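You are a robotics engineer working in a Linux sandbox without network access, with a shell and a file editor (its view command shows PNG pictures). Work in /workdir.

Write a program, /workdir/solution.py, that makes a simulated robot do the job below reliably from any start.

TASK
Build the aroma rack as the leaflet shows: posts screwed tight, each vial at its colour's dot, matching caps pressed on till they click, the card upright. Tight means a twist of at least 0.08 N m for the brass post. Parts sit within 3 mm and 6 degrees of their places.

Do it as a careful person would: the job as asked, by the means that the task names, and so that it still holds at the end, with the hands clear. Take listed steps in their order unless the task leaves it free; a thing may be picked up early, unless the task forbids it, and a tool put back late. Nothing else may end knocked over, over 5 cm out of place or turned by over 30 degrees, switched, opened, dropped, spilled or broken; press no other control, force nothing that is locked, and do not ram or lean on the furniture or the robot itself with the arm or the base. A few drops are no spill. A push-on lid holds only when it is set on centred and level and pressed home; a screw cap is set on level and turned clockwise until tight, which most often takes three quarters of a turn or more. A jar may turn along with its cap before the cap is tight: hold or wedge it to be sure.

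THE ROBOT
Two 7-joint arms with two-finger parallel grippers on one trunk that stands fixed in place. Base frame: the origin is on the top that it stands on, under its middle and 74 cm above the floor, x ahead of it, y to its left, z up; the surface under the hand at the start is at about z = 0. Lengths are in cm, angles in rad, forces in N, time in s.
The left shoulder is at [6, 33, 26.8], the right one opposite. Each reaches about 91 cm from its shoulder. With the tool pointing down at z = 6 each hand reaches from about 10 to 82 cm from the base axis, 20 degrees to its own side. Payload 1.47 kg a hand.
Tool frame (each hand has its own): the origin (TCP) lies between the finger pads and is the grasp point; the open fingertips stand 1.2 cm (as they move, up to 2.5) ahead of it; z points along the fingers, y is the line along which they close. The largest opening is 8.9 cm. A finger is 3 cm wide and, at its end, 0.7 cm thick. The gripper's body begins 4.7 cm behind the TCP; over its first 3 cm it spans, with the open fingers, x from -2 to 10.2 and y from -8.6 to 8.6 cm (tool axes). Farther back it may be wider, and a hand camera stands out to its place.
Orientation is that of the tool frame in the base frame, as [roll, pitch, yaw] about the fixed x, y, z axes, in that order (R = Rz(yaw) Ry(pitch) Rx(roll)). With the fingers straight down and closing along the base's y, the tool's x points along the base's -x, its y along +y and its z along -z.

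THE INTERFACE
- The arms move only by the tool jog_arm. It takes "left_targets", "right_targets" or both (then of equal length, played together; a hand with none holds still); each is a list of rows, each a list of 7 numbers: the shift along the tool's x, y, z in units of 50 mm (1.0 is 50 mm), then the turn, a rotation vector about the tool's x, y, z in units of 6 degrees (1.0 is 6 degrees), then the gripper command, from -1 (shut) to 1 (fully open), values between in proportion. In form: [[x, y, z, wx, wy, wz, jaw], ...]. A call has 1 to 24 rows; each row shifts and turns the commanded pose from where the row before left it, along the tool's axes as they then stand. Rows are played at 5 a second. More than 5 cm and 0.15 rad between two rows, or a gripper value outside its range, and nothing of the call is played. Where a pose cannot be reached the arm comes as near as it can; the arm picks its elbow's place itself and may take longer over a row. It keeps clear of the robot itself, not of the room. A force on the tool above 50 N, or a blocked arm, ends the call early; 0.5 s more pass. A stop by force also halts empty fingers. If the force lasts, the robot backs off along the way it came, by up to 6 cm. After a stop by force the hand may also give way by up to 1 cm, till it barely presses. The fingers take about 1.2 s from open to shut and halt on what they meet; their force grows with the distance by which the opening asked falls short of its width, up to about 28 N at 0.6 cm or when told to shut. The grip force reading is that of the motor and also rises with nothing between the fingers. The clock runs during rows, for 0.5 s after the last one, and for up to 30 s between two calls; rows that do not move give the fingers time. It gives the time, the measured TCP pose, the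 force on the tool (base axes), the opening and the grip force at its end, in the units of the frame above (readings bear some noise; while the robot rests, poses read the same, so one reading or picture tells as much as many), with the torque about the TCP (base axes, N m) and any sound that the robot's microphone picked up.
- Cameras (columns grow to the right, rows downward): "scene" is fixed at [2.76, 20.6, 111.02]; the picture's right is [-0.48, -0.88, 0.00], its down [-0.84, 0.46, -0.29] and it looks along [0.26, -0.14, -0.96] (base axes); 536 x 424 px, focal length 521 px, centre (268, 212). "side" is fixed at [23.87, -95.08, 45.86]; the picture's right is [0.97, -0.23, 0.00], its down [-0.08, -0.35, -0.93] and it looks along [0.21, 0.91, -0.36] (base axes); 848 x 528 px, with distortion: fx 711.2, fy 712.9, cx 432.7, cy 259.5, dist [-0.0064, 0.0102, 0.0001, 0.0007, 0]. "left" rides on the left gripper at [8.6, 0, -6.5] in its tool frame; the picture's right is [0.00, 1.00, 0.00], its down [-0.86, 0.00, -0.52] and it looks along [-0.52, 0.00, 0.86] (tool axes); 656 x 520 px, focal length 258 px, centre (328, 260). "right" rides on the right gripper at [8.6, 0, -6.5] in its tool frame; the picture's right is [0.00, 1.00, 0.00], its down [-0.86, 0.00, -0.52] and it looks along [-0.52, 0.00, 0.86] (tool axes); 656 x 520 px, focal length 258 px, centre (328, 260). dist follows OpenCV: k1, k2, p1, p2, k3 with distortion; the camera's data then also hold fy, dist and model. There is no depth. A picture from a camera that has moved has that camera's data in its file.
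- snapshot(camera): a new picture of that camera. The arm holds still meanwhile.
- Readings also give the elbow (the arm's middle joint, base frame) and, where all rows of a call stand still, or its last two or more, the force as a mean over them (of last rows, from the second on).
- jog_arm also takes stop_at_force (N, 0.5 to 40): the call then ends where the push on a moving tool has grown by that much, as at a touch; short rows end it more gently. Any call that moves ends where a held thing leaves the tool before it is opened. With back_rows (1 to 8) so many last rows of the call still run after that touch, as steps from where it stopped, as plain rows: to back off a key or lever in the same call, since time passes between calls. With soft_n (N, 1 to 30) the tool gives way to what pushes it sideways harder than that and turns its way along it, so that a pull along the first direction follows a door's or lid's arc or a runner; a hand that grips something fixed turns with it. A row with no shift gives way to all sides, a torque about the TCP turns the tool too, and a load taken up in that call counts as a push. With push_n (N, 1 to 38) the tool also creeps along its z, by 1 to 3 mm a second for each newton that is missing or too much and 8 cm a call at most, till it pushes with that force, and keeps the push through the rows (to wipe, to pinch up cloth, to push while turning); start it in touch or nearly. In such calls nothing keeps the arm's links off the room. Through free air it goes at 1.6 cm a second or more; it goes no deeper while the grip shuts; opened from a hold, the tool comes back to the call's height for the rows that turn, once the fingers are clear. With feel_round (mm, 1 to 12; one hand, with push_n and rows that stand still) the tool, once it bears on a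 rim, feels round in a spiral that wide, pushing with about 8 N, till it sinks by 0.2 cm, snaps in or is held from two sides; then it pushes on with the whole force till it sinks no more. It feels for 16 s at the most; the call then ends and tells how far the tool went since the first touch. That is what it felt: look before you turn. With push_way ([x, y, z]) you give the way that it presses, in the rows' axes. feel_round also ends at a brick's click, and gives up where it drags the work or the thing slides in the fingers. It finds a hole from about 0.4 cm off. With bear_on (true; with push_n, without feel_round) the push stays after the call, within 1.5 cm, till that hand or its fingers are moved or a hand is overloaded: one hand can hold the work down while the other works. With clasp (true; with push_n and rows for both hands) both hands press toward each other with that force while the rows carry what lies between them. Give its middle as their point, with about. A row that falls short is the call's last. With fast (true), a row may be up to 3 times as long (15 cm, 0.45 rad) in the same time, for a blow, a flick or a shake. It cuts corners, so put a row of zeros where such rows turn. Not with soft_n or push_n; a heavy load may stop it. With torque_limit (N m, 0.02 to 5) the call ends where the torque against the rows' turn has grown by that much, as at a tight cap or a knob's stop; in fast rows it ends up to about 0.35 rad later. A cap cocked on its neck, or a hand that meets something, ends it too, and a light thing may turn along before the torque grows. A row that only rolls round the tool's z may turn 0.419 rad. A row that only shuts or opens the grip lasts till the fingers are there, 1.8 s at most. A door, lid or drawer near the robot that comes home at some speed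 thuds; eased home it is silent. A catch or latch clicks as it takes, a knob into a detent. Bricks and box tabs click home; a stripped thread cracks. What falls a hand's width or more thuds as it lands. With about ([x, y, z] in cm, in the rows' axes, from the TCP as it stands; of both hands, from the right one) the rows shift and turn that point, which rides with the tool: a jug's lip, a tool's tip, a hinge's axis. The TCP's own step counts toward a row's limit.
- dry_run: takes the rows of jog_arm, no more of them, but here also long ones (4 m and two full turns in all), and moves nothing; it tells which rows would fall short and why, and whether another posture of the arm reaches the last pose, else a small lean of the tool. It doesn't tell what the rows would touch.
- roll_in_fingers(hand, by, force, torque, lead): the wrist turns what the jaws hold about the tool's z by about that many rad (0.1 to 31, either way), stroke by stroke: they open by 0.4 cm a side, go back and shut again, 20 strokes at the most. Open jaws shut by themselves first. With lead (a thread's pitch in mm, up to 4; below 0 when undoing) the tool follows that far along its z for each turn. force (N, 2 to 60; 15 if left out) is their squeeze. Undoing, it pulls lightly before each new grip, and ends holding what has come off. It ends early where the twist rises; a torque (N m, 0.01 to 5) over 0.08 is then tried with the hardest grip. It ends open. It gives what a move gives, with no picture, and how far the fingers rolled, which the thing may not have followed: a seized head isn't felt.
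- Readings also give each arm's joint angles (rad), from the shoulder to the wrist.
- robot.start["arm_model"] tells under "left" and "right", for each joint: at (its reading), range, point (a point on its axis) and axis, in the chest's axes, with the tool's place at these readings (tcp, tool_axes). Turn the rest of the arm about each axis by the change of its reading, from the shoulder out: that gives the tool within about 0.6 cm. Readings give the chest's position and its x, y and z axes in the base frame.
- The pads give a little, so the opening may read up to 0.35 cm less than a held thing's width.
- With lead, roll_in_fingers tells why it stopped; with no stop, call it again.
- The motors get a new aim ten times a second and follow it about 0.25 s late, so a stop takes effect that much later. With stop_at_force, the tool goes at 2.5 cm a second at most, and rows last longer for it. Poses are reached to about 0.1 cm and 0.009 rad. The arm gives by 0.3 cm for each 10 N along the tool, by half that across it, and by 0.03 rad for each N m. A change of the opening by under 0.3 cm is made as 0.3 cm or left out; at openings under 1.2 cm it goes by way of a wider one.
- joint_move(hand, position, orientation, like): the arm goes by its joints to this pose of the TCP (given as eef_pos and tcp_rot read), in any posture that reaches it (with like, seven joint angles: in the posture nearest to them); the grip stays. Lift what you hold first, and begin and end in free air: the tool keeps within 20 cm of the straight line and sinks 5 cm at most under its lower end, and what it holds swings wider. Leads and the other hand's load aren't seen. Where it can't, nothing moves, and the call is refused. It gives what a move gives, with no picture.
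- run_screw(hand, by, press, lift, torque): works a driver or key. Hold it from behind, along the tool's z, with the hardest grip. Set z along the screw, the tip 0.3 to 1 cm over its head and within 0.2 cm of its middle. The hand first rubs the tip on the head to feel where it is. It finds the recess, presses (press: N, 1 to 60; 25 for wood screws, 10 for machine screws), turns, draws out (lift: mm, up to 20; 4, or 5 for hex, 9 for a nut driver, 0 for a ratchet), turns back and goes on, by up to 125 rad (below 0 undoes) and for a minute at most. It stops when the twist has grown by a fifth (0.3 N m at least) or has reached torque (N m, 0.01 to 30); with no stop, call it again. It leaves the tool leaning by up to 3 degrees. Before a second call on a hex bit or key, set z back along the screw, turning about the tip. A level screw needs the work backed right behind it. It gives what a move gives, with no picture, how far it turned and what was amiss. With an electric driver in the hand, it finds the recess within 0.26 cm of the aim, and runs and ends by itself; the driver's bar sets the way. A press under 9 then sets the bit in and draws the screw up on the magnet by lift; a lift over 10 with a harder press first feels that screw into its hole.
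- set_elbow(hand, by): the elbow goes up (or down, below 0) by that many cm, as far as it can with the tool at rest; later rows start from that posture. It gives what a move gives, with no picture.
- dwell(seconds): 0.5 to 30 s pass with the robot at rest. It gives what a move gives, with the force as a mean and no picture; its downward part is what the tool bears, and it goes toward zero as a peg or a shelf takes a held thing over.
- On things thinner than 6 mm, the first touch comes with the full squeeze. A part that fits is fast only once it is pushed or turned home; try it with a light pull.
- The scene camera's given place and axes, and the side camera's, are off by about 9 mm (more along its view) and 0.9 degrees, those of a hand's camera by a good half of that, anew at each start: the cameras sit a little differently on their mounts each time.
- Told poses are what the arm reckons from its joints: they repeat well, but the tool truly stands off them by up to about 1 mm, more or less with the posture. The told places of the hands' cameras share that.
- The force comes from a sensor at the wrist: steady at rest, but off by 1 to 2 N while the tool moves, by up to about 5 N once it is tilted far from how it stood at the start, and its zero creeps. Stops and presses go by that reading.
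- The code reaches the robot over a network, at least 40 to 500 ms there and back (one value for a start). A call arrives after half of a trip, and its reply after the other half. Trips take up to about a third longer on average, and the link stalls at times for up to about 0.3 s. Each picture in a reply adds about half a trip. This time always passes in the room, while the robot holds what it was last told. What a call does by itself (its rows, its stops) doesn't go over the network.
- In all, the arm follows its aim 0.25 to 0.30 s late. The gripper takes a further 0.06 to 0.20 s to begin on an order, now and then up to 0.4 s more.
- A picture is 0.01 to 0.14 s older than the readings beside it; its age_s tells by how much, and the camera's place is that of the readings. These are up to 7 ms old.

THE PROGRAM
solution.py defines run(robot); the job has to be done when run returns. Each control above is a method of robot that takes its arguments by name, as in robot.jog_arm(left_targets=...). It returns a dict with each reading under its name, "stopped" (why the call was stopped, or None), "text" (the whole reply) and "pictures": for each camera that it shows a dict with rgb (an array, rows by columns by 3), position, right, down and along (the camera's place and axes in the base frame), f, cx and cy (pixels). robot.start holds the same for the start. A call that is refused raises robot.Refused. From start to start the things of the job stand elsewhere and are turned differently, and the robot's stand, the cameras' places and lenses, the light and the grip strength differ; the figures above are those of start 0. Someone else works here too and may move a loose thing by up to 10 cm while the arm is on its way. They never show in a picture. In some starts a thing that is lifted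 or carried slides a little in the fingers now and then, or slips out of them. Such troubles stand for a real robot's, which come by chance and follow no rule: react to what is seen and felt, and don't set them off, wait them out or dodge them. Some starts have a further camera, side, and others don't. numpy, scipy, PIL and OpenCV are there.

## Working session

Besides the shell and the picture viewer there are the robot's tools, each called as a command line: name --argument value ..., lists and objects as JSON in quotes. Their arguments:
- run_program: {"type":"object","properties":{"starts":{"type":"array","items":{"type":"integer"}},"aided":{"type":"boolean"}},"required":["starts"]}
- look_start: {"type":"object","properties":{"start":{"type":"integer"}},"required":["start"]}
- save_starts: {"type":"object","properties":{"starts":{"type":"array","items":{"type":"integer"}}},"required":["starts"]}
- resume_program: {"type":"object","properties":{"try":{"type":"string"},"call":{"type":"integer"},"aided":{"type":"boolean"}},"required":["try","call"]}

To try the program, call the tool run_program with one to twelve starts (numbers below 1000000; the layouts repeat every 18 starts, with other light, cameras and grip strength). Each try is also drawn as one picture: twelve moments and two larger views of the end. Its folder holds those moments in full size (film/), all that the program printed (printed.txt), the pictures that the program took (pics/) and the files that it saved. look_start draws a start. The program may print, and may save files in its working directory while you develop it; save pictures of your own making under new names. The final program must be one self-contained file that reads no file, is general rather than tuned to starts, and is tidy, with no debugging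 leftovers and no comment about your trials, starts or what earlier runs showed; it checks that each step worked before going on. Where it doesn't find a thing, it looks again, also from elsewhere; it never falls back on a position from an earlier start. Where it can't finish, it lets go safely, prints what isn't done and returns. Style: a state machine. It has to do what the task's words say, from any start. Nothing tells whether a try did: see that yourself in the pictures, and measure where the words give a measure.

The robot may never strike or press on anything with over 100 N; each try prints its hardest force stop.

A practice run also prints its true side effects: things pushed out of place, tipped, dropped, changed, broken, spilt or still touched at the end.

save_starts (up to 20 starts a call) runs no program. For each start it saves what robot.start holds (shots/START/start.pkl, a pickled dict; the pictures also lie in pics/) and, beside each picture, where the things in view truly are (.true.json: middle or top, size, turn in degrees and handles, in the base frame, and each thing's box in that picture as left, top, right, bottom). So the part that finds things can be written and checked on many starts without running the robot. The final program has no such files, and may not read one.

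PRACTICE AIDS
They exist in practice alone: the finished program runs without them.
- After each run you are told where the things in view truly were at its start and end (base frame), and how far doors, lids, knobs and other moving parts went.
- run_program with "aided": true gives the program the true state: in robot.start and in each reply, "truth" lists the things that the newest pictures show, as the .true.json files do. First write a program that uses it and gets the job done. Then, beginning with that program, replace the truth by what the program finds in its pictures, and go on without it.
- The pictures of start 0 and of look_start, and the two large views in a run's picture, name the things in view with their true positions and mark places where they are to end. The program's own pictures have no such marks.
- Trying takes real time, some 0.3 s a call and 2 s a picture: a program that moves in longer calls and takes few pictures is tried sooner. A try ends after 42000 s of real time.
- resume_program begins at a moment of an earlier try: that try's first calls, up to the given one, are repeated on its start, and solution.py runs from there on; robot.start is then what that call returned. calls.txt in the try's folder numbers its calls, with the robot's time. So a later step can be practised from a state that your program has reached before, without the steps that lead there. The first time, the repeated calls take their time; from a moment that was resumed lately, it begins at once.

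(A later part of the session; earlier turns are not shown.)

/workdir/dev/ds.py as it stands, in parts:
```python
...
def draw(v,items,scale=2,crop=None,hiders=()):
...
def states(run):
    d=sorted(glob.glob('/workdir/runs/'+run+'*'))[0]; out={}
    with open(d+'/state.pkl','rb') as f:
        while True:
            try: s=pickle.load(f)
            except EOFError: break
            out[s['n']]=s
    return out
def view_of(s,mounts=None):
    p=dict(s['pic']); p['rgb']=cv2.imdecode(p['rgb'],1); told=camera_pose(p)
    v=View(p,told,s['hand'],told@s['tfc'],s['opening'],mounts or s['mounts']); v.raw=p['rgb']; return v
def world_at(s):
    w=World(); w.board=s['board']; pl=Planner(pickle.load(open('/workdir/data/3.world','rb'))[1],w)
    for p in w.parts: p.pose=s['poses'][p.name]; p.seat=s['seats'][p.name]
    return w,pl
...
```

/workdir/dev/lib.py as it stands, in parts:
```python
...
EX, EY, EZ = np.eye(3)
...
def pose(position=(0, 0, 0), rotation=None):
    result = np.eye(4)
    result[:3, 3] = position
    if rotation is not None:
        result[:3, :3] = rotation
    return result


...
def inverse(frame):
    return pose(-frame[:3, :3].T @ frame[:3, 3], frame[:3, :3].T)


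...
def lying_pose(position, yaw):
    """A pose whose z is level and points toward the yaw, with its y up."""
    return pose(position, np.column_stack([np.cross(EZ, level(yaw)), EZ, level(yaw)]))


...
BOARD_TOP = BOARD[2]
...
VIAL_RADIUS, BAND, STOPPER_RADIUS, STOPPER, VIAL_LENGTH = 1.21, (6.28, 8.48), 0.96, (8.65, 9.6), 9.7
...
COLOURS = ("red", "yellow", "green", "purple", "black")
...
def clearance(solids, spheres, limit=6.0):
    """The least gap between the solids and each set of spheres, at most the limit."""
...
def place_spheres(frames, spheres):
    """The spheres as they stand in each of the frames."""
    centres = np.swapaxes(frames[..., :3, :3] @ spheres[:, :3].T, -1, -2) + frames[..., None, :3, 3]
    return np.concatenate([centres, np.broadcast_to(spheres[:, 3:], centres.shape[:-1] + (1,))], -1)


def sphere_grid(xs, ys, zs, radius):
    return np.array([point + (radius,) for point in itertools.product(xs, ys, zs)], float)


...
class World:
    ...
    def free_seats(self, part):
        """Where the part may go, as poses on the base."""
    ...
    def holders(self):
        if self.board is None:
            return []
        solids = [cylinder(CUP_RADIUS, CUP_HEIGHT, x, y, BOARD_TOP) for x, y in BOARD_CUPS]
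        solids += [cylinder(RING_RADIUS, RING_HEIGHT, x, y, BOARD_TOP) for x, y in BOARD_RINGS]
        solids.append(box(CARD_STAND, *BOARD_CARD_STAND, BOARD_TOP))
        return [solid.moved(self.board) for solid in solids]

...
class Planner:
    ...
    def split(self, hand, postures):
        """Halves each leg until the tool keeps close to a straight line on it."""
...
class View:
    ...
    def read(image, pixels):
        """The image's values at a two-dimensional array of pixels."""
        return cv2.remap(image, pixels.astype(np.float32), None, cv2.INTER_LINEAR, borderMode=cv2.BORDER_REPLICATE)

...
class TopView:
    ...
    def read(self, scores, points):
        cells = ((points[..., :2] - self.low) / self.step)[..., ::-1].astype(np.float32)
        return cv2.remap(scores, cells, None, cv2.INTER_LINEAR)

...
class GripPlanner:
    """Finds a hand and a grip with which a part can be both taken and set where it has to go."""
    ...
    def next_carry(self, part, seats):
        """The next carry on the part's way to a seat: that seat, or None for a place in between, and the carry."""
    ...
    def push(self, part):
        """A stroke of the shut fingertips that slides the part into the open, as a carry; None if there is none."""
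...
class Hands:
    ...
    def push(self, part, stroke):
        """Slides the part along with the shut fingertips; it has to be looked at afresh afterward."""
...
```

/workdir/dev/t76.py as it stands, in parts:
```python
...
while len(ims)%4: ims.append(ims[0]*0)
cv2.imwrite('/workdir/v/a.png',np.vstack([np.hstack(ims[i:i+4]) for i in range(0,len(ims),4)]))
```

run_program --starts '[469,470,471,473,475,478,480,482]' --aided true

```text
start 469: the program ran to its end; ended at 2535 s after 1411 calls; force stops 0; side effects: none; picture: runs/050_start469/film.png
truly, at the start (base frame, cm): aroma rack base middle [15.1, 0.4, 2.6], turned 98.0 degrees; holed rail middle [44.7, 11.6, 1.4], turned -44.0 degrees; cherry vial middle [27.1, 26.4, 5.8], turned -91.0 degrees; lemon vial middle [24.1, 33.4, 5.8], turned -91.0 degrees; mint vial middle [34.1, 26.3, 5.8], turned -91.0 degrees; violet vial middle [17.1, 33.5, 5.8], turned -91.0 degrees; pepper vial middle [31.1, 33.3, 5.8], turned -91.0 degrees; key card middle [38.5, -26.8, 5.4], turned -91.0 degrees; brass post middle [9.7, 24.0, 0.8], turned 116.0 degrees; brass post middle [9.1, -21.3, 0.8], turned -86.0 degrees; red vial cap middle [22.9, -32.0, 1.8], turned 49.0 degrees; yellow vial cap middle [26.6, -23.6, 1.8], turned -91.0 degrees; green vial cap middle [30.5, -30.7, 1.8], turned -91.0 degrees; purple vial cap middle [33.1, -23.7, 1.8], turned -91.0 degrees; black vial cap middle [17.6, -35.0, 1.8], turned 111.0 degrees; beige work board middle [29.3, 1.3, 1.6], turned -91.0 degrees
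truly, at the end (base frame, cm): aroma rack base middle [28.3, 1.2, 2.6], turned 99.0 degrees; holed rail middle [28.7, -2.8, 7.8], turned -81.0 degrees; cherry vial middle [30.1, -11.5, 7.0], turned -96.0 degrees; lemon vial middle [29.4, -7.2, 7.0], turned 8.0 degrees; mint vial middle [28.7, -2.8, 7.0], turned -67.0 degrees; violet vial middle [28.0, 1.5, 7.0], turned 176.0 degrees; pepper vial middle [27.4, 5.9, 7.0], turned 140.0 degrees; key card middle [25.9, 15.3, 7.6], turned 99.0 degrees; brass post middle [26.7, 9.7, 5.9], turned -75.0 degrees; red vial cap middle [30.1, -11.5, 11.6], turned -137.0 degrees; yellow vial cap middle [29.4, -7.2, 11.6], turned -21.0 degrees; green vial cap middle [28.7, -2.8, 11.6], turned -96.0 degrees; purple vial cap middle [28.0, 1.5, 11.6], turned -126.0 degrees; black vial cap middle [27.4, 5.9, 11.6], turned 43.0 degrees
The aroma rack is built.
The aroma rack is built.
The aroma rack is built.
The aroma rack is built.
The aroma rack is built.
The aroma rack is built.
The aroma rack is built.
The aroma rack is built.

start 470: the program ran to its end; ended at 4546 s after 2892 calls; force stops 0; side effects: none; picture: runs/050_start470/film.png
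truly, at the start (base frame, cm): aroma rack base middle [20.4, 2.2, 2.6], turned -90.0 degrees; holed rail middle [42.2, -9.0, 1.4], turned 178.0 degrees; cherry vial middle [28.2, 27.2, 5.8], turned -90.0 degrees; lemon vial middle [25.2, 34.2, 5.8], turned -90.0 degrees; mint vial middle [35.2, 27.2, 5.8], turned -90.0 degrees; violet vial middle [18.2, 34.2, 5.8], turned -90.0 degrees; pepper vial middle [32.2, 34.2, 5.8], turned -90.0 degrees; key card middle [40.2, -25.8, 5.4], turned -90.0 degrees; brass post middle [12.4, 23.0, 0.8], turned -87.0 degrees; brass post middle [16.3, -24.1, 1.7], turned -144.0 degrees; red vial cap middle [25.2, -29.8, 1.8], turned -90.0 degrees; yellow vial cap middle [27.6, -24.3, 1.8], turned 103.0 degrees; green vial cap middle [37.0, -27.5, 1.8], turned -33.0 degrees; purple vial cap middle [34.7, -22.8, 1.8], turned -90.0 degrees; black vial cap middle [23.3, -34.0, 1.8], turned 88.0 degrees; beige work board middle [30.7, 2.2, 1.6], turned -90.0 degrees
truly, at the end (base frame, cm): aroma rack base middle [21.4, 1.8, 2.6], turned -87.0 degrees; holed rail middle [21.5, 5.9, 7.8], turned -87.0 degrees; cherry vial middle [21.1, 14.6, 7.0], turned -43.0 degrees; lemon vial middle [21.3, 10.2, 7.0], turned -88.0 degrees; mint vial middle [21.5, 5.8, 7.0], turned 48.0 degrees; violet vial middle [21.7, 1.4, 7.0], turned -28.0 degrees; pepper vial middle [21.9, -3.0, 7.0], turned 34.0 degrees; key card middle [22.4, -12.5, 7.6], turned 93.0 degrees; brass post middle [22.1, -6.8, 5.9], turned -153.0 degrees; brass post middle [20.9, 18.4, 5.9], turned 7.0 degrees; red vial cap middle [21.1, 14.6, 11.6], turned -149.0 degrees; yellow vial cap middle [21.3, 10.2, 11.6], turned 75.0 degrees; green vial cap middle [21.5, 5.8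, 11.6], turned 90.0 degrees; purple vial cap middle [21.7, 1.4, 11.6], turned 3.0 degrees; black vial cap middle [21.9, -3.0, 11.6], turned 137.0 degrees
The aroma rack is built.
The aroma rack is built.
The aroma rack is built.
The aroma rack is built.
The aroma rack is built.
The aroma rack is built.
The aroma rack is built.
The aroma rack is built.

start 471: the program ran to its end; ended at 3016 s after 1501 calls; force stops 0; side effects: none; picture: runs/050_start471/film.png
truly, at the start (base frame, cm): aroma rack base middle [20.4, 2.2, 2.6], turned -90.0 degrees; holed rail middle [33.0, -1.2, 1.4], turned 85.0 degrees; cherry vial middle [28.2, 27.2, 5.8], turned -90.0 degrees; lemon vial middle [25.2, 34.2, 5.8], turned -90.0 degrees; mint vial middle [35.2, 27.2, 5.8], turned -90.0 degrees; violet vial middle [18.2, 34.2, 5.8], turned -90.0 degrees; pepper vial middle [32.2, 34.2, 5.8], turned -90.0 degrees; key card middle [40.2, -25.8, 5.4], turned -90.0 degrees; brass post middle [12.8, 24.7, 1.1], turned -145.0 degrees; brass post middle [21.3, -19.5, 1.7], turned 150.0 degrees; red vial cap middle [25.2, -29.8, 1.8], turned -90.0 degrees; yellow vial cap middle [26.1, -21.6, 1.8], turned -93.0 degrees; green vial cap middle [30.4, -33.8, 1.8], turned 11.0 degrees; purple vial cap middle [32.6, -26.1, 1.8], turned -67.0 degrees; black vial cap middle [18.2, -29.8, 1.8], turned -90.0 degrees; beige work board middle [30.7, 2.2, 1.6], turned -90.0 degrees
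truly, at the end (base frame, cm): aroma rack base middle [24.1, 4.3, 2.6], turned -89.0 degrees; holed rail middle [24.4, 8.4, 7.8], turned -89.0 degrees; cherry vial middle [24.3, 17.1, 7.0], turned 167.0 degrees; lemon vial middle [24.3, 12.7, 7.0], turned -57.0 degrees; mint vial middle [24.3, 8.3, 7.0], turned -60.0 degrees; violet vial middle [24.4, 3.9, 7.0], turned -46.0 degrees; pepper vial middle [24.5, -0.5, 7.0], turned -132.0 degrees; key card middle [24.5, -9.9, 7.6], turned 91.0 degrees; brass post middle [24.2, 20.9, 5.9], turned -36.0 degrees; brass post middle [24.4, -4.3, 5.9], turned 60.0 degrees; red vial cap middle [24.3, 17.1, 11.6], turned -29.0 degrees; yellow vial cap middle [24.3, 12.7, 11.6], turned -47.0 degrees; green vial cap middle [24.3, 8.3, 11.6], turned -17.0 degrees; purple vial cap middle [24.4, 3.9, 11.6], turned 174.0 degrees; black vial cap middle [24.5, -0.5, 11.6], turned 121.0 degrees
The aroma rack is built.
The aroma rack is built.
The aroma rack is built.
The aroma rack is built.
The aroma rack is built.
The aroma rack is built.
The aroma rack is built.
The aroma rack is built.

start 473: the program ran to its end; ended at 1554 s after 765 calls; force stops 0; side effects: none; picture: runs/050_start473/film.png
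truly, at the start (base frame, cm): aroma rack base middle [20.4, -7.8, 2.6], turned -90.0 degrees; holed rail middle [41.1, 2.6, 1.4], turned 139.0 degrees; cherry vial middle [28.2, 17.2, 5.8], turned -90.0 degrees; lemon vial middle [25.2, 24.2, 5.8], turned -90.0 degrees; mint vial middle [35.2, 17.2, 5.8], turned -90.0 degrees; violet vial middle [18.2, 24.2, 5.8], turned -90.0 degrees; pepper vial middle [32.2, 24.2, 5.8], turned -90.0 degrees; key card middle [40.2, -35.8, 5.4], turned -90.0 degrees; brass post middle [10.9, 14.3, 0.8], turned 102.0 degrees; brass post middle [21.2, -35.9, 1.7], turned -32.0 degrees; red vial cap middle [25.3, -44.1, 1.8], turned -147.0 degrees; yellow vial cap middle [27.4, -34.1, 1.8], turned 100.0 degrees; green vial cap middle [36.4, -39.8, 1.8], turned -91.0 degrees; purple vial cap middle [36.5, -34.6, 1.8], turned 64.0 degrees; black vial cap middle [18.2, -39.8, 1.8], turned -90.0 degrees; beige work board middle [30.7, -7.8, 1.6], turned -90.0 degrees
truly, at the end (base frame, cm): aroma rack base middle [20.3, -7.8, 2.6], turned -90.0 degrees; holed rail middle [20.7, -3.7, 7.8], turned 90.0 degrees; cherry vial middle [20.7, 5.0, 7.0], turned 106.0 degrees; lemon vial middle [20.7, 0.6, 7.0], turned 45.0 degrees; mint vial middle [20.6, -3.8, 7.0], turned 108.0 degrees; violet vial middle [20.6, -8.1, 7.0], turned 59.0 degrees; pepper vial middle [20.6, -12.5, 7.0], turned -104.0 degrees; key card middle [12.7, -21.7, 0.7], turned 178.0 degrees; brass post middle [20.6, -16.4, 5.9], turned 180.0 degrees; brass post middle [20.7, 8.8, 5.9], turned 10.0 degrees; red vial cap middle [20.7, 5.0, 11.6], turned 122.0 degrees; yellow vial cap middle [20.7, 0.6, 11.6], turned 10.0 degrees; green vial cap middle [20.6, -3.8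, 11.6], turned 161.0 degrees; purple vial cap middle [20.6, -8.1, 11.6], turned -176.0 degrees; black vial cap middle [20.6, -12.5, 11.6], turned -180.0 degrees
The aroma rack is built.
Not done (the card could not be fitted): card.

start 475: the program ran to its end; ended at 3502 s after 2040 calls; force stops 0; side effects: none; picture: runs/050_start475/film.png
truly, at the start (base frame, cm): aroma rack base middle [15.6, -6.8, 2.3], turned -102.0 degrees; holed rail middle [49.8, -5.2, 1.4], turned -121.0 degrees; cherry vial middle [33.2, 12.2, 5.8], turned -90.0 degrees; lemon vial middle [30.2, 19.2, 5.8], turned -90.0 degrees; mint vial middle [40.2, 12.2, 5.8], turned -90.0 degrees; violet vial middle [23.2, 19.2, 5.8], turned -90.0 degrees; pepper vial middle [37.2, 19.2, 5.8], turned -90.0 degrees; key card middle [45.2, -40.8, 5.4], turned -90.0 degrees; brass post middle [26.4, 9.0, 1.7], turned -71.0 degrees; brass post middle [17.5, -31.1, 0.8], turned -81.0 degrees; red vial cap middle [30.2, -44.8, 1.8], turned -90.0 degrees; yellow vial cap middle [34.8, -35.0, 1.8], turned 51.0 degrees; green vial cap middle [37.1, -43.0, 1.8], turned 73.0 degrees; purple vial cap middle [39.7, -37.8, 1.8], turned -90.0 degrees; black vial cap middle [9.0, -43.2, 0.9], turned 92.0 degrees; beige work board middle [35.7, -12.8, 1.6], turned -90.0 degrees
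truly, at the end (base frame, cm): aroma rack base middle [30.8, -12.4, 2.6], turned -100.0 degrees; holed rail middle [31.9, -8.5, 7.8], turned -100.0 degrees; cherry vial middle [33.4, 0.1, 7.0], turned -12.0 degrees; lemon vial middle [32.6, -4.2, 7.0], turned -116.0 degrees; mint vial middle [31.9, -8.5, 7.0], turned -40.0 degrees; violet vial middle [31.1, -12.8, 7.0], turned -100.0 degrees; pepper vial middle [30.3, -17.2, 7.0], turned -62.0 degrees; key card middle [43.8, -19.1, 1.0], turned -45.0 degrees; brass post middle [34.0, 3.9, 5.9], turned 59.0 degrees; brass post middle [29.6, -21.0, 5.9], turned -133.0 degrees; red vial cap middle [33.4, 0.1, 11.6], turned 136.0 degrees; yellow vial cap middle [32.6, -4.2, 11.6], turned -35.0 degrees; green vial cap middle [31.9, -8.5, 11.6], turned -148.0 degrees; purple vial cap middle [31.1, -12.8, 11.6], turned -10.0 degrees; black vial cap middle [30.3, -17.2, 11.6], turned -56.0 degrees
The aroma rack is built.
The aroma rack is built.
The aroma rack is built.
The aroma rack is built.
The aroma rack is built.
Not done (the card could not be fitted): card.

start 478: the program ran to its end; ended at 2572 s after 1293 calls; force stops 0; side effects: none; picture: runs/050_start478/film.png
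truly, at the start (base frame, cm): aroma rack base middle [20.4, 2.2, 2.6], turned -90.0 degrees; holed rail middle [43.8, 3.5, 1.4], turned -128.0 degrees; cherry vial middle [28.2, 27.2, 5.8], turned -90.0 degrees; lemon vial middle [25.2, 34.2, 5.8], turned -90.0 degrees; mint vial middle [35.2, 27.2, 5.8], turned -90.0 degrees; violet vial middle [18.2, 34.2, 5.8], turned -90.0 degrees; pepper vial middle [32.2, 34.2, 5.8], turned -90.0 degrees; key card middle [40.2, -25.8, 5.4], turned -90.0 degrees; brass post middle [19.9, 23.8, 1.7], turned 144.0 degrees; brass post middle [18.0, -25.4, 1.7], turned -98.0 degrees; red vial cap middle [22.9, -31.4, 1.8], turned 132.0 degrees; yellow vial cap middle [28.0, -20.2, 1.8], turned -29.0 degrees; green vial cap middle [34.8, -31.8, 1.8], turned 132.0 degrees; purple vial cap middle [30.5, -25.2, 1.8], turned 90.0 degrees; black vial cap middle [18.2, -29.8, 1.8], turned -90.0 degrees; beige work board middle [30.7, 2.2, 1.6], turned -90.0 degrees
truly, at the end (base frame, cm): aroma rack base middle [26.9, 2.9, 2.6], turned -110.0 degrees; holed rail middle [28.6, 6.6, 7.8], turned -110.0 degrees; cherry vial middle [31.5, 14.9, 7.0], turned 101.0 degrees; lemon vial middle [30.0, 10.8, 7.0], turned 131.0 degrees; mint vial middle [28.6, 6.6, 7.0], turned 176.0 degrees; violet vial middle [27.0, 2.5, 7.0], turned -44.0 degrees; pepper vial middle [25.6, -1.6, 7.0], turned 24.0 degrees; key card middle [22.3, -10.6, 7.6], turned -109.0 degrees; brass post middle [32.8, 18.4, 5.9], turned -13.0 degrees; brass post middle [24.3, -5.3, 5.9], turned 83.0 degrees; red vial cap middle [31.5, 14.9, 11.6], turned -8.0 degrees; yellow vial cap middle [30.0, 10.8, 11.6], turned -4.0 degrees; green vial cap middle [28.6, 6.6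, 11.6], turned 37.0 degrees; purple vial cap middle [27.0, 2.5, 11.6], turned -6.0 degrees; black vial cap middle [25.6, -1.6, 11.6], turned -154.0 degrees
The aroma rack is built.
The aroma rack is built.
The aroma rack is built.
The aroma rack is built.
The aroma rack is built.
The aroma rack is built.
The aroma rack is built.
The aroma rack is built.

start 480: the program ran to its end; ended at 858 s after 380 calls; force stops 0; side effects: none; picture: runs/050_start480/film.png
truly, at the start (base frame, cm): aroma rack base middle [19.5, -6.9, 2.6], turned -90.0 degrees; holed rail middle [38.2, -13.7, 1.4], turned 110.0 degrees; cherry vial middle [27.3, 18.1, 5.8], turned -90.0 degrees; lemon vial middle [24.3, 25.1, 5.8], turned -90.0 degrees; mint vial middle [34.3, 18.2, 5.8], turned -90.0 degrees; violet vial middle [17.3, 25.1, 5.8], turned -90.0 degrees; pepper vial middle [31.3, 25.1, 5.8], turned -90.0 degrees; key card middle [39.4, -34.8, 5.4], turned -90.0 degrees; brass post middle [9.8, 13.9, 0.8], turned 61.0 degrees; brass post middle [19.2, -35.0, 1.7], turned -34.0 degrees; red vial cap middle [24.8, -41.5, 1.8], turned -176.0 degrees; yellow vial cap middle [27.1, -23.0, 1.8], turned -81.0 degrees; green vial cap middle [34.7, -40.1, 1.8], turned -2.0 degrees; purple vial cap middle [34.8, -34.5, 1.8], turned 9.0 degrees; black vial cap middle [17.4, -38.9, 1.8], turned -90.0 degrees; aroma rack leaflet middle [57.7, -44.0, 13.3], turned -89.0 degrees
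truly, at the end (base frame, cm): aroma rack base middle [19.5, -6.7, 2.6], turned -90.0 degrees; holed rail middle [19.8, -2.7, 7.8], turned 90.0 degrees; cherry vial middle [19.9, 6.1, 7.0], turned -60.0 degrees; lemon vial middle [19.8, 1.7, 7.0], turned -135.0 degrees; mint vial middle [31.1, 18.6, 2.1], turned 17.0 degrees; violet vial middle [19.7, -7.1, 7.0], turned -44.0 degrees; pepper vial middle [19.8, -11.4, 7.0], turned -105.0 degrees; key card middle [39.4, -34.8, 5.4], turned -90.0 degrees; brass post middle [19.8, 9.9, 5.9], turned -177.0 degrees; red vial cap middle [24.8, -41.5, 1.8], turned -176.0 degrees; yellow vial cap middle [27.1, -23.0, 1.8], turned -81.0 degrees; green vial cap middle [34.7, -40.1, 1.8], turned -2.0 degrees; purple vial cap middle [34.8, -34.5, 1.8], turned 9.0 degrees; black vial cap middle [17.4, -38.9, 1.8], turned -90.0 degrees
Not done (the green vial cannot be gripped): green vial, red cap, yellow cap, green cap, purple cap, black cap, card.

start 482: the program ran to its end; ended at 4174 s after 2312 calls; force stops 0; side effects: none; picture: runs/050_start482/film.png
truly, at the start (base frame, cm): aroma rack base middle [19.3, 1.1, 2.6], turned -90.0 degrees; holed rail middle [34.1, 0.0, 1.4], turned 75.0 degrees; cherry vial middle [27.0, 26.1, 5.8], turned -90.0 degrees; lemon vial middle [24.0, 33.1, 5.8], turned -90.0 degrees; mint vial middle [34.0, 26.1, 5.8], turned -90.0 degrees; violet vial middle [17.0, 33.1, 5.8], turned -90.0 degrees; pepper vial middle [31.0, 33.1, 5.8], turned -90.0 degrees; key card middle [39.2, -26.8, 5.4], turned -90.0 degrees; brass post middle [11.3, 23.4, 1.1], turned -180.0 degrees; brass post middle [16.9, -23.2, 1.7], turned 51.0 degrees; red vial cap middle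 [22.2, -34.0, 1.8], turned 1.0 degrees; yellow vial cap middle [26.7, -21.5, 1.8], turned 62.0 degrees; green vial cap middle [35.6, -34.4, 1.8], turned -47.0 degrees; purple vial cap middle [35.0, -24.2, 1.8], turned -173.0 degrees; black vial cap middle [18.5, -29.2, 1.8], turned 46.0 degrees; beige work board middle [29.6, 1.1, 1.6], turned -90.0 degrees
truly, at the end (base frame, cm): aroma rack base middle [19.4, 0.9, 2.6], turned -90.0 degrees; holed rail middle [19.7, 5.0, 7.8], turned -90.0 degrees; cherry vial middle [19.6, 13.7, 7.0], turned -60.0 degrees; lemon vial middle [19.6, 9.3, 7.0], turned 0.0 degrees; mint vial middle [19.7, 5.0, 7.0], turned 90.0 degrees; violet vial middle [19.7, 0.6, 7.0], turned -30.0 degrees; pepper vial middle [19.8, -3.8, 7.0], turned -73.0 degrees; key card middle [13.3, -11.7, 1.9], turned -180.0 degrees; brass post middle [19.7, -7.7, 5.9], turned -132.0 degrees; brass post middle [19.6, 17.5, 5.9], turned 161.0 degrees; red vial cap middle [19.6, 13.7, 11.6], turned 166.0 degrees; yellow vial cap middle [19.6, 9.3, 11.6], turned 47.0 degrees; green vial cap middle [19.7, 5.0, 11.6], turned 59.0 degrees; purple vial cap middle [19.7, 0.6, 11.6], turned -52.0 degrees; black vial cap middle [19.8, -3.8, 11.6], turned -178.0 degrees
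The aroma rack is built.
The aroma rack is built.
The aroma rack is built.
The aroma rack is built.
The aroma rack is built.
Not done (the card could not be fitted): card.
```

```bash
cd /workdir; cp data/final_047.py solution.py; tail -45 runs/050_start480/log.txt | cut -c1-220; cd dev; python - <<'E'
from ds import *
S=states('050_start480'); N=sorted(S)[-4:]
ims=[]
for n in N:
    v=view_of(S[n]); im=draw(v,[],2,((31,19,2),640)); cv2.putText(im,f'p{n}',(5,20),0,0.6,(0,0,255),2); ims.append(im)
cv2.imwrite('/workdir/v/a.png',np.vstack([np.hstack(ims[i:i+2]) for i in (0,2)]))
E
```

```text
[291 700s p83] in hand 0.72 [-0. -0. -0.] [-0.   -0.01 -0.  ] 2.37 | err [0.03 0.07 0.04] tilt 1 est 0.3 true in hand [-0.03  0.02  4.69]
[291 700s p83] confirm base 0.60 [0.03 0.02 0.  ] | err [ 0.04  0.08 -0.56] tilt 0 est 0.2
[293 708s p83] lowered (0.0, 0.0, np.float64(0.0)) [ 0.03 -0.02 -0.01] [-0.7 -0.1  0.7] right joints allow a turn about the tool's z of: [0.873, -5.411] 
[296 712s p84] confirm base 0.73 [-0.02 -0.    0.  ] | err [ 0.02  0.08 -0.55] tilt 0 est 0.2
[296 712s p84] seated yellow vial 0.75 | err [0.05 0.07 0.01] tilt 0 est 0.2
[296 712s p84] PLAN green vial seat right 0.55 0.00 0.27 12.42 
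[299 717s p85] confirm green vial 0.69 [-0.06 -0.01 -0.  ] | err [-0.01 -0.01 -0.06] tilt 0 est 0.1
[302 725s p86] confirm green vial 0.69 [-0.02  0.05  0.  ] | err [-0.03  0.03 -0.05] tilt 0 est 0.2
[303 727s p86] grip 2.40 28.10 [0.03 0.69 0.32] 
[304 727s p87] in hand 0.63 [0.03 0.02 0.  ] [-0.05 -0.03 -0.  ] 2.40 | err [-0.06  0.13 -0.06] tilt 1 est 0.3 true in hand [0.03 0.02 4.63]
[307 731s p88] in hand 0.70 [0. 0. 0.] [-0.01  0.01 -0.  ] 2.40 | err [-0.01  0.05 -0.02] tilt 1 est 0.3 true in hand [ 0.01 -0.06  4.64]
[308 733s p88] TROUBLE insert the right arm was stopped: stopped (right hand): the held thing left the tool; the commanded pose is now the measured one 
[308 733s p88] TROUBLE put_back the green vial has slipped out of the fingers 
[314 742s p90] confirm base 0.74 [-0.05 -0.04 -0.01] | err [-0.02  0.04 -0.56] tilt 0 est 0.2
[321 751s p92] detect green vial 0.80 [32.53 13.98  2.11] | err [0.03 0.02 0.03] tilt 90 est 89.7
[328 762s p94] confirm green vial 0.74 [-0. -0.  0.] | err [ 0.03 -0.04  0.18] tilt 90 est 90.4
[328 762s p94] PLAN purple vial seat right 1.35 0.75 0.31 6.00 
[331 770s p95] confirm purple vial 0.79 [0.07 0.04 0.  ] | err [ 0.02  0.07 -0.03] tilt 0 est 0.2
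[334 776s p96] confirm purple vial 0.73 [-0.04  0.01  0.  ] | err [-0.02  0.08 -0.03] tilt 0 est 0.2
[335 778s p96] grip 2.37 27.90 [0.05 0.85 0.26] 
[336 778s p97] in hand 0.64 [ 0.03  0.05 -0.01] [-0.06 -0.06  0.02] 2.37 | err [-0.05  0.12 -0.  ] tilt 0 est 0.3 true in hand [0.93 0.05 4.84]
[339 781s p98] in hand 0.66 [-0.    0.    0.01] [-0.01 -0.02  0.  ] 2.37 | err [-0.05  0.04 -0.02] tilt 0 est 0.4 true in hand [ 0.95 -0.04  4.83]
[342 784s p99] in hand 0.59 [-0.01  0.   -0.01] [-0.01 -0.02  0.  ] 2.37 | err [-0.09  0.06  0.04] tilt 0 est 0.5 true in hand [0.97 0.01 4.9 ]
[342 784s p99] confirm base 0.64 [0.03 0.08 0.  ] | err [ 0.01  0.11 -0.56] tilt 0 est 0.2
[344 788s p100] in hand 0.57 [0. 0. 0.] [-0.01  0.    0.  ] 2.37 | err [-0.08  0.01  0.02] tilt 0 est 0.5 true in hand [ 0.98 -0.    4.81]
[344 788s p100] confirm base 0.61 [-0.02 -0.02  0.  ] | err [-0.01  0.09 -0.56] tilt 0 est 0.2
[346 796s p100] lowered (0.0, 0.0, np.float64(0.0)) [-0.01  0.08 -0.04] [0.1 0.3 0.9] right joints allow a turn about the tool's z of: [3.142, -3.142] 
[349 800s p101] confirm base 0.63 [ 0.01 -0.03  0.  ] | err [-0.01  0.06 -0.56] tilt 0 est 0.2
[349 800s p101] seated purple vial 0.76 | err [ 0.11  0.06 -0.01] tilt 0 est 0.2
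[349 800s p101] PLAN black vial seat left 0.58 0.00 0.29 6.00 
[354 810s p102] confirm black vial 0.73 [-0.06 -0.09  0.  ] | err [-0.04  0.04 -0.04] tilt 0 est 0.3
[357 816s p103] confirm black vial 0.68 [ 0.01  0.01 -0.  ] | err [-0.02  0.05 -0.04] tilt 0 est 0.2
[358 817s p103] grip 2.37 28.10 [ 0.14  0.24 -0.17] 
[359 817s p104] in hand 0.64 [-0.04  0.06 -0.  ] [-0.   -0.04  0.  ] 2.37 | err [-0.04  0.07 -0.07] tilt 0 est 0.2 true in hand [-0.03  0.02  4.6 ]
[362 820s p105] in hand 0.65 [-0.    0.   -0.02] [ 0.   -0.02 -0.  ] 2.37 | err [-0.05  0.06 -0.01] tilt 0 est 0.2 true in hand [-0.04  0.01  4.63]
[365 824s p106] in hand 0.74 [-0.01  0.    0.01] [-0.   -0.09 -0.  ] 2.37 | err [-0.08  0.02 -0.03] tilt 0 est 0.5 true in hand [0.03 0.05 4.63]
[365 824s p106] confirm base 0.80 [-0.08 -0.04 -0.  ] | err [-0.08  0.02 -0.56] tilt 0 est 0.2
[367 828s p107] in hand 0.77 [-0.01  0.    0.  ] [-0.   -0.08 -0.  ] 2.37 | err [-0.05 -0.01 -0.01] tilt 0 est 0.5 true in hand [ 0.01 -0.    4.65]
[367 828s p107] confirm base 0.75 [-0.  0. -0.] | err [-0.08  0.02 -0.56] tilt 0 est 0.2
[369 836s p107] lowered (0.0, 0.0, np.float64(0.0)) [ 0.07 -0.03 -0.04] [0.2 0.4 0.3] left joints allow a turn about the tool's z of: [5.411, -0.698] 
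[372 840s p108] confirm base 0.81 [-0.03 -0.01 -0.  ] | err [-0.11  0.01 -0.56] tilt 0 est 0.2
[372 840s p108] seated black vial 0.73 | err [-0.1  -0.09 -0.02] tilt 0 est 0.2
[378 852s p110] confirm green vial 0.81 [-0. -0.  0.] | err [ 0.04 -0.07  0.12] tilt 90 est 90.1
[378 852s p110] TROUBLE push the green vial cannot be gripped 
[380 858s p110] END 
```

View /workdir/v/a.png

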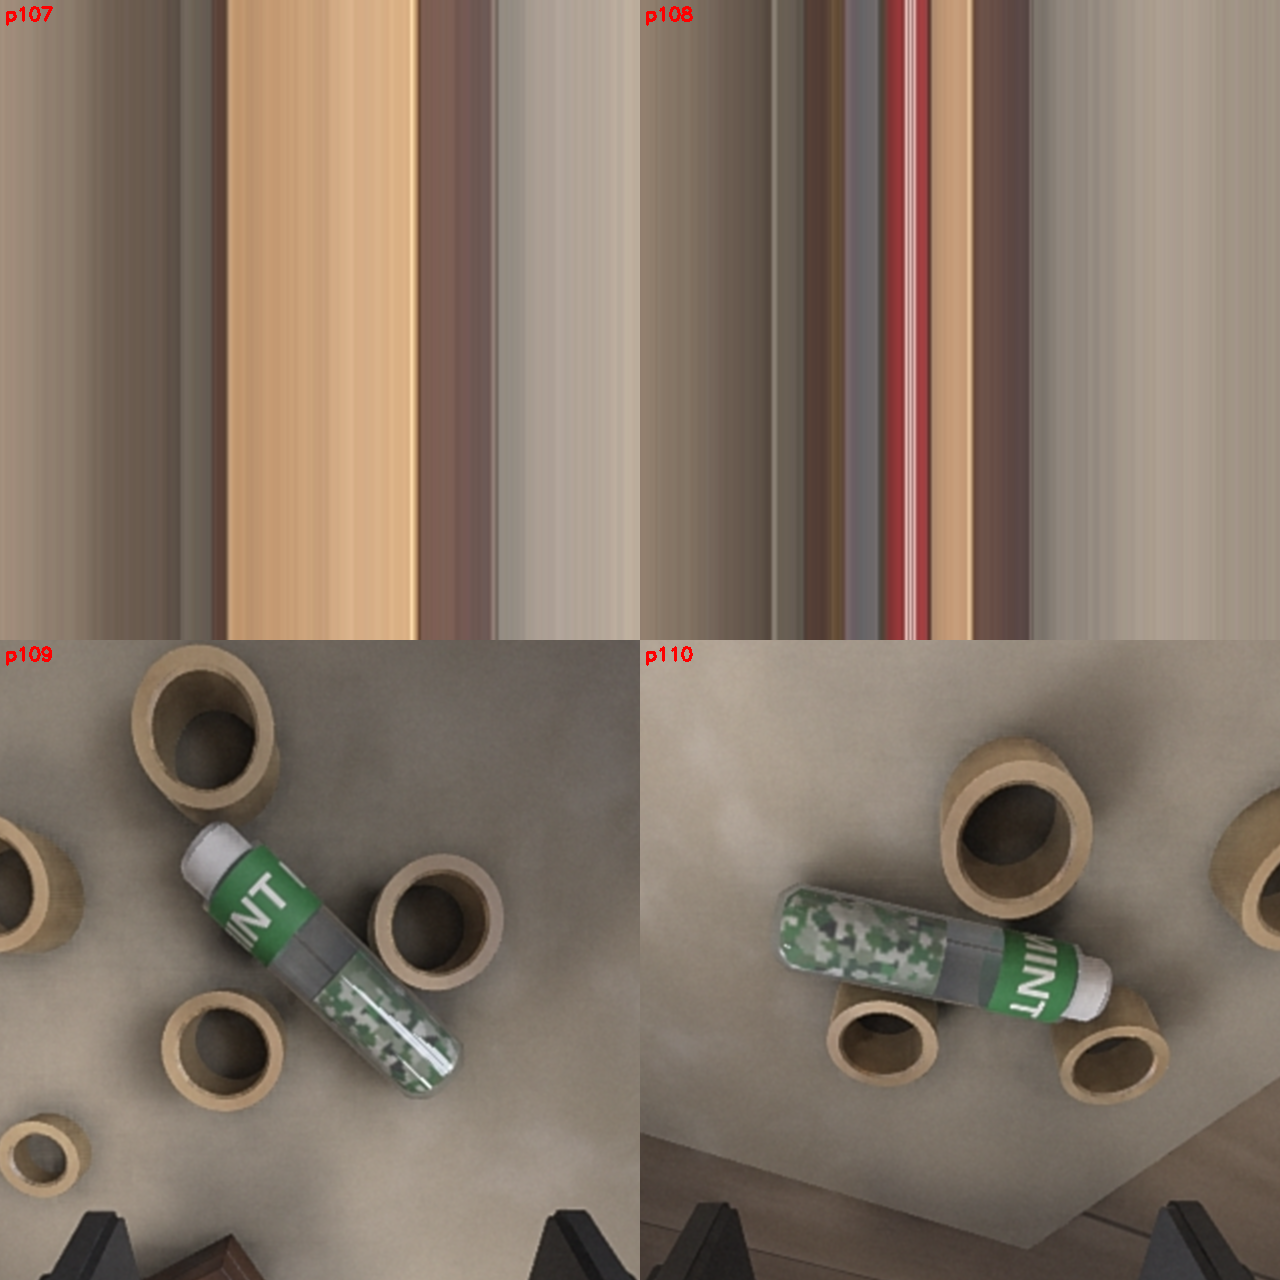

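```bash
cd /workdir/dev; cat > t83.py <<'E'
from ds import *
k=int(sys.argv[1]); rng=np.random.default_rng(k)
S=states('050_start480' if k%2==0 else '050_start475'); s=S[110]
w,pl=world_at(s); w.dots=list(COLOURS); G=GripPlanner(pl); part=w.vials[2]
for v in w.vials:
    if v is not part: v.pose=w.base.pose@w.free_seats(v)[0]
frames=[part.pose] if k==0 else []
while len(frames)<int(sys.argv[2]):
    f=w.board@lying_pose((rng.uniform(-11,5),rng.uniform(23,34),BOARD_TOP+VIAL_RADIUS),rng.uniform(0,6.283))@pose(-4.85*EZ)
    sp=np.vstack([sphere_grid((0,),(0,),np.linspace(1.1,7.6,20),VIAL_RADIUS),sphere_grid((0,),(0,),[8.7],0.96)])
    g=clearance(w.holders(),place_spheres(f[None],sp))[0]
    if -0.03<g<0.3: frames.append(f)
from collections import Counter
C=Counter(); bad=[]
for f in frames:
    part.pose=f; t0=time.time()
    seat,c=G.next_carry(part,w.free_seats(part))
    r='grip' if c else 'push' if G.push(part) else 'none'
    C[r]+=1
    if r=='none': bad.append(inverse(w.board)@f)
print(C); pickle.dump(bad,open(f'/tmp/bad{k}.pkl','wb'))
E
(time python t83.py 0 60) > /tmp/a0 2>&1 & python t83.py 1 60 > /tmp/a1; wait; cat /tmp/a0 /tmp/a1
```

```text
Counter({'grip': 38, 'push': 12, 'none': 10})

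real	1m50.994s
user	1m49.627s
sys	0m0.730s
Counter({'grip': 39, 'none': 12, 'push': 9})
```

```bash
cd /workdir; for d in runs/050*; do echo == $d; grep -aE "DROP|END|pushed" $d/log.txt | sed 's/np.float64//g; s/joints allow.*//' | cut -c1-140; done
```

```text
== runs/050_start469
[635 1263s p177] END 
[650 1293s p181] DROP 0.00 [ 38.5  -27.03   7.09] [([38.9, -26.9, 5.4], 89.0, 5, [0.9, 9.9])] 
[702 1375s p196] END True 
[716 1406s p200] DROP 0.82 [29.79  9.65 14.95] [([37.7, 9.9, 1.0], 142.0, 90, [0.9, 1.2])] 
[734 1444s p204] pushed 0.98 [ 3.93  0.14 -0.25] [-1.7  0.   3.6] right 
[821 1593s p227] END True 
[836 1622s p231] DROP 0.02 [ 38.27 -25.8    8.31] [([38.2, -25.5, 6.6], 91.0, 0, [2.1, 11.1])] 
[885 1699s p245] END True 
[899 1728s p249] DROP 0.59 [28.65 -2.03 15.25] [([42.2, -9.7, 1.0], -152.0, 90, [0.9, 1.2])] 
[1047 1951s p288] END True 
[1061 1978s p292] DROP 0.00 [ 38.28 -26.83   5.21] [([43.6, -26.8, 1.3], -92.0, 102, [0.3, 2.4])] 
[1074 2007s p295] pushed 1.02 [-2.01  3.56 -0.77] [1.2 0.  0.2] left 
[1189 2179s p325] END True 
[1204 2205s p329] DROP 0.00 [ 38.68 -27.02   6.66] [([33.7, -26.7, 1.7], 89.0, 98, [0.9, 2.4])] 
[1282 2331s p349] END True 
[1296 2358s p353] DROP 0.26 [ 36.67 -18.27   9.38] [([41.2, -17.3, 1.0], -90.0, 90, [0.9, 1.2])] 
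[1404 2535s p380] END True 
== runs/050_start470
[588 1252s p165] END 
[604 1285s p169] DROP 0.70 [ 30.23 -14.33   9.79] [([26.4, -16.3, 2.6], -73.0, 74, [0.9, 4.3])] 
[1261 2149s p338] END True 
[1276 2178s p342] DROP 0.25 [ 37.31 -21.33   9.67] [([41.3, -19.6, 1.7], 108.0, 90, [0.9, 2.5])] 
[1290 2213s p345] pushed 0.97 [-3.44  5.89 -1.15] [ 1.3 -4.4  4. ] left 
[1409 2408s p374] END True 
[1425 2440s p378] DROP 0.44 [ 35.8  -18.38   8.89] [([31.3, -16.2, 1.0], -113.0, 90, [0.9, 1.2])] 
[1822 2970s p479] END True 
[1837 3001s p483] DROP 0.38 [ 32.8  -22.5    9.86] [([28.4, -21.1, 2.2], -112.0, 84, [0.9, 3.5])] 
[2163 3440s p565] END True 
[2178 3469s p569] DROP 0.43 [ 32.66 -22.54   9.89] [([28.5, -20.7, 2.2], 65.0, 75, [0.9, 3.5])] 
[2192 3503s p572] pushed 0.99 [ 0.01 -6.91 -2.03] [ 0.7 -0.2  3.3] left 
[2622 4089s p680] END True 
[2637 4119s p684] DROP 0.45 [ 32.61 -19.38  10.45] [([26.5, -15.7, 3.1], 65.0, 71, [0.9, 5.2])] 
[2706 4264s p702] END True 
[2721 4298s p706] DROP 0.22 [ 32.84 -22.33   9.09] [([27.9, -23.3, 1.0], 101.0, 90, [0.9, 1.2])] 
[2885 4546s p748] END True 
== runs/050_start471
[628 1392s p168] END 
[643 1420s p172] DROP 0.00 [ 40.42 -25.95   5.63] [([39.9, -26.1, 5.4], -90.0, 5, [0.9, 9.9])] 
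[694 1503s p186] END True 
[708 1531s p190] DROP 0.15 [ 35.38 -24.19  10.96] [([39.4, -24.9, 2.2], 79.0, 84, [1.5, 2.9])] 
[723 1570s p193] pushed 0.99 [-0.06 10.91 -1.92] [-0.3 -3.4  3.8] left 
[768 1658s p205] END True 
[783 1688s p209] DROP 0.01 [ 39.81 -25.29  10.48] [([39.7, -26.3, 6.6], 89.0, 0, [2.1, 11.1])] 
[943 1943s p251] END True 
[959 1976s p255] DROP 0.00 [ 40.59 -25.81   5.87] [([40.5, -25.9, 6.6], 90.0, 0, [2.1, 11.1])] 
[1065 2155s p283] END True 
[1080 2185s p287] DROP 0.64 [ 31.66 -16.03   8.33] [([28.9, -18.7, 1.0], 126.0, 90, [0.9, 1.2])] 
[1096 2225s p290] pushed 1.01 [ -0.03 -11.06  -0.49] [0.9 2.2 3.6] left 
[1157 2337s p307] END True 
[1172 2366s p311] DROP 0.27 [ 36.28 -21.09  11.09] [([40.6, -21.7, 2.0], 75.0, 90, [0.9, 3.0])] 
[1186 2406s p314] pushed 1.00 [ 0.   11.02 -1.15] [-0.4 -2.9  5. ] left 
[1204 2449s p317] pushed 0.98 [-3.42  5.95 -1.24] [ 1.1 -4.2  4. ] right 
[1220 2492s p320] pushed 0.99 [ 0.01 10.92 -0.82] [-0.2 -5.   4.9] right 
[1239 2541s p323] pushed 0.98 [-3.48  5.95 -1.  ] [ 1.8 -3.1  3.8] left 
[1255 2587s p326] pushed 1.00 [ 0.02 11.01 -0.93] [-0.1 -3.   5.1] left 
[1275 2645s p329] pushed 1.01 [ -8.12 -14.    -1.68] [0.7 3.  3.3] right 
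[1385 2814s p358] END True 
[1400 2845s p362] DROP 0.06 [ 40.21 -24.5    7.37] [([43.7, -24.7, 1.7], -90.0, 102, [0.6, 2.7])] 
[1494 3016s p388] END True 
== runs/050_start473
[604 1180s p164] END 
[619 1209s p168] DROP 0.96 [ 21.22 -22.23  10.62] [([19.8, -20.3, 6.8], -175.0, 58, [4.1, 9.4])] 
[653 1283s p176] pushed 0.96 [-3.39  5.77 -1.27] [ 0.9 -2.3  5. ] left 
[675 1339s p179] pushed 1.00 [-6.04  3.5  -0.77] [ 2.9 -0.8  3.3] right 
[694 1384s p182] pushed 0.97 [-3.43  5.89 -1.18] [ 0.5 -2.1  3.6] left 
[715 1436s p185] pushed 0.98 [-5.96  3.46 -0.75] [ 2.8 -1.7  3.8] right 
[730 1474s p188] pushed 1.01 [ 0.07  4.04 -1.38] [ 0.5 -0.1 -1.3] right 
[750 1526s p191] pushed 1.01 [-6.17  3.44 -1.01] [ 0.9 -0.9  3.3] left 
[764 1554s p193] END False 
== runs/050_start475
[629 1362s p182] END 
[644 1392s p186] DROP 0.82 [ 33.29 -28.03  12.11] [([38.6, -34.2, 1.0], -167.0, 90, [0.9, 1.2])] 
[921 1784s p258] END True 
[935 1812s p262] DROP 0.88 [ 30.67 -27.62  10.13] [([37.4, -29.7, 1.0], 71.0, 90, [0.9, 1.2])] 
[950 1850s p265] pushed 1.02 [ 3.51  2.05 -0.57] [-0.3  0.6 -0.6] right 
[1208 2233s p331] END True 
[1223 2265s p335] DROP 0.56 [ 34.79 -30.67   8.42] [([32.7, -29.9, 2.8], 80.0, 67, [0.9, 4.7])] 
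[1312 2423s p359] END True 
[1326 2453s p363] DROP 0.78 [ 31.55 -30.21   9.25] [([39.4, -30.3, 1.0], -121.0, 90, [0.9, 1.2])] 
[1594 2848s p432] END True 
[1609 2880s p436] DROP 0.79 [ 32.44 -30.19   9.83] [([39.7, -27.7, 1.0], 84.0, 90, [0.9, 1.2])] 
[1624 2918s p439] pushed 0.96 [ 3.85  0.04 -0.32] [-7.4  0.2  7.4] right 
[2035 3502s p552] END False 
== runs/050_start478
[655 1412s p190] END 
[671 1442s p194] DROP 0.00 [ 40.36 -25.69   5.58] [([35.4, -25.6, 1.7], -90.0, 98, [0.9, 2.4])] 
[758 1584s p216] END True 
[774 1613s p220] DROP 0.84 [ 24.87 -13.52   9.17] [([26.3, -12.9, 2.8], -124.0, 71, [0.9, 4.7])] 
[788 1647s p223] pushed 0.98 [ 5.95 -3.46 -2.08] [-3.2  1.9  4. ] left 
[893 1848s p252] END True 
[947 1947s p267] END True 
[962 1975s p271] DROP 0.43 [ 29.08 -16.84   8.56] [([25.3, -15.9, 2.7], 70.0, 69, [0.9, 4.4])] 
[1023 2085s p289] END True 
[1039 2114s p293] DROP 0.00 [ 40.4  -25.43   6.29] [([35.4, -24.7, 1.7], 89.0, 98, [0.9, 2.4])] 
[1052 2145s p296] pushed 0.97 [-3.9   0.   -1.07] [1.4 1.3 4.5] left 
[1128 2278s p317] END True 
[1144 2313s p321] DROP 0.59 [ 30.35 -18.65  11.3 ] [([33.9, -15.5, 1.0], 120.0, 90, [0.9, 1.2])] 
[1211 2436s p340] END True 
[1226 2466s p344] DROP 0.00 [ 40.17 -25.8    6.33] [([44.5, -25.7, 2.3], 90.0, 89, [2.1, 2.5])] 
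[1287 2572s p361] END True 
== runs/050_start480
[380 858s p110] END 
== runs/050_start482
[603 1362s p170] END 
[618 1396s p174] DROP 0.00 [ 39.56 -27.06   5.54] [([34.3, -27.5, 1.7], 90.0, 98, [0.9, 2.4])] 
[887 1804s p244] END True 
[902 1833s p248] DROP 0.37 [ 33.09 -23.03  11.24] [([27.5, -24.1, 1.0], -69.0, 90, [0.9, 1.2])] 
[916 1869s p251] pushed 1.00 [-0.01 -6.97 -0.58] [-0.3  3.2  3.6] left 
[1194 2292s p323] END True 
[1210 2325s p327] DROP 0.87 [ 24.29 -16.13   9.8 ] [([24.6, -7.7, 2.7], 162.0, 96, [0.9, 4.6])] 
[1224 2364s p330] pushed 1.00 [ 6.97  0.01 -1.87] [-4.5  2.1  5.8] left 
[1242 2414s p333] pushed 0.98 [ 6.83 -0.08 -1.31] [-4.3 -2.6  4.6] right 
[1895 3372s p495] END True 
[1911 3403s p499] DROP 0.44 [ 31.05 -16.19  11.44] [([34.5, -13.0, 1.0], 125.0, 90, [0.9, 1.2])] 
[2163 3781s p564] END True 
[2178 3813s p568] DROP 0.97 [ 20.07 -13.38  12.9 ] [([13.5, -11.7, 2.0], -180.0, 90, [0.0, 4.0])] 
[2190 3845s p571] pushed 1.01 [-5.58 -0.02 -0.04] [-0.8  0.4 -0.4] left 
[2206 3890s p574] pushed 1.01 [-4.82  2.82  0.  ] [-1.   0.2 -0.2] left 
[2223 3942s p577] pushed 1.00 [-4.23  7.33 -0.03] [ 0.3 -0.6 -1.4] right 
[2241 3988s p580] pushed 1.01 [-5.57  0.   -0.02] [-0.7  0.2 -0.3] left 
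[2260 4043s p583] pushed 1.02 [-4.79  2.87  0.03] [-0.1 -0.6 -0.4] right 
[2277 4096s p586] pushed 1.00 [-4.72  2.79 -0.03] [-1.4  0.7 -0.7] left 
[2295 4146s p589] pushed 1.00 [-5.52  0.02 -0.04] [-0.6 -0.5 -0.4] right 
[2307 4174s p591] END False 
```

```bash
cd /workdir; for d in runs/050_start470 runs/050_start475 runs/050_start482 runs/050_start469; do echo == $d; python - $d <<'E'
import sys,re
L=open(sys.argv[1]+'/log.txt',errors='ignore').read().split('END',1)[1].splitlines()
out=[];cur=None
for i,l in enumerate(L):
    if 'lowered' in l:
        m=re.search(r'lowered \(([^,]*), ([^,]*), np.float64\(([^)]*)\)\) \[([^\]]*)\]',l); z=float(m.group(4).split()[2])
        cur=(cur or 0)+1; last=(m.group(1),m.group(2),m.group(3),z)
    elif re.search('TROUBLE|DROP|END|PLAN|REVISIT',l):
        if cur: out.append(f'   low x{cur} last {last}'); cur=None
        out.append(l[:95])
print('\n'.join(x for x in out if 'PLAN' not in x and 'END' not in x)[:3000])
E
done
```

```text
== runs/050_start470
== runs/050_start475
== runs/050_start482
== runs/050_start469Traceback (most recent call last):
  File "<stdin>", line 6, in <module>
AttributeError: 'NoneType' object has no attribute 'group'
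Traceback (most recent call last):
  File "<stdin>", line 6, in <module>
AttributeError: 'NoneType' object has no attribute 'group'
Traceback (most recent call last):
  File "<stdin>", line 6, in <module>
AttributeError: 'NoneType' object has no attribute 'group'
Traceback (most recent call last):
  File "<stdin>", line 6, in <module>
AttributeError: 'NoneType' object has no attribute 'group'
```

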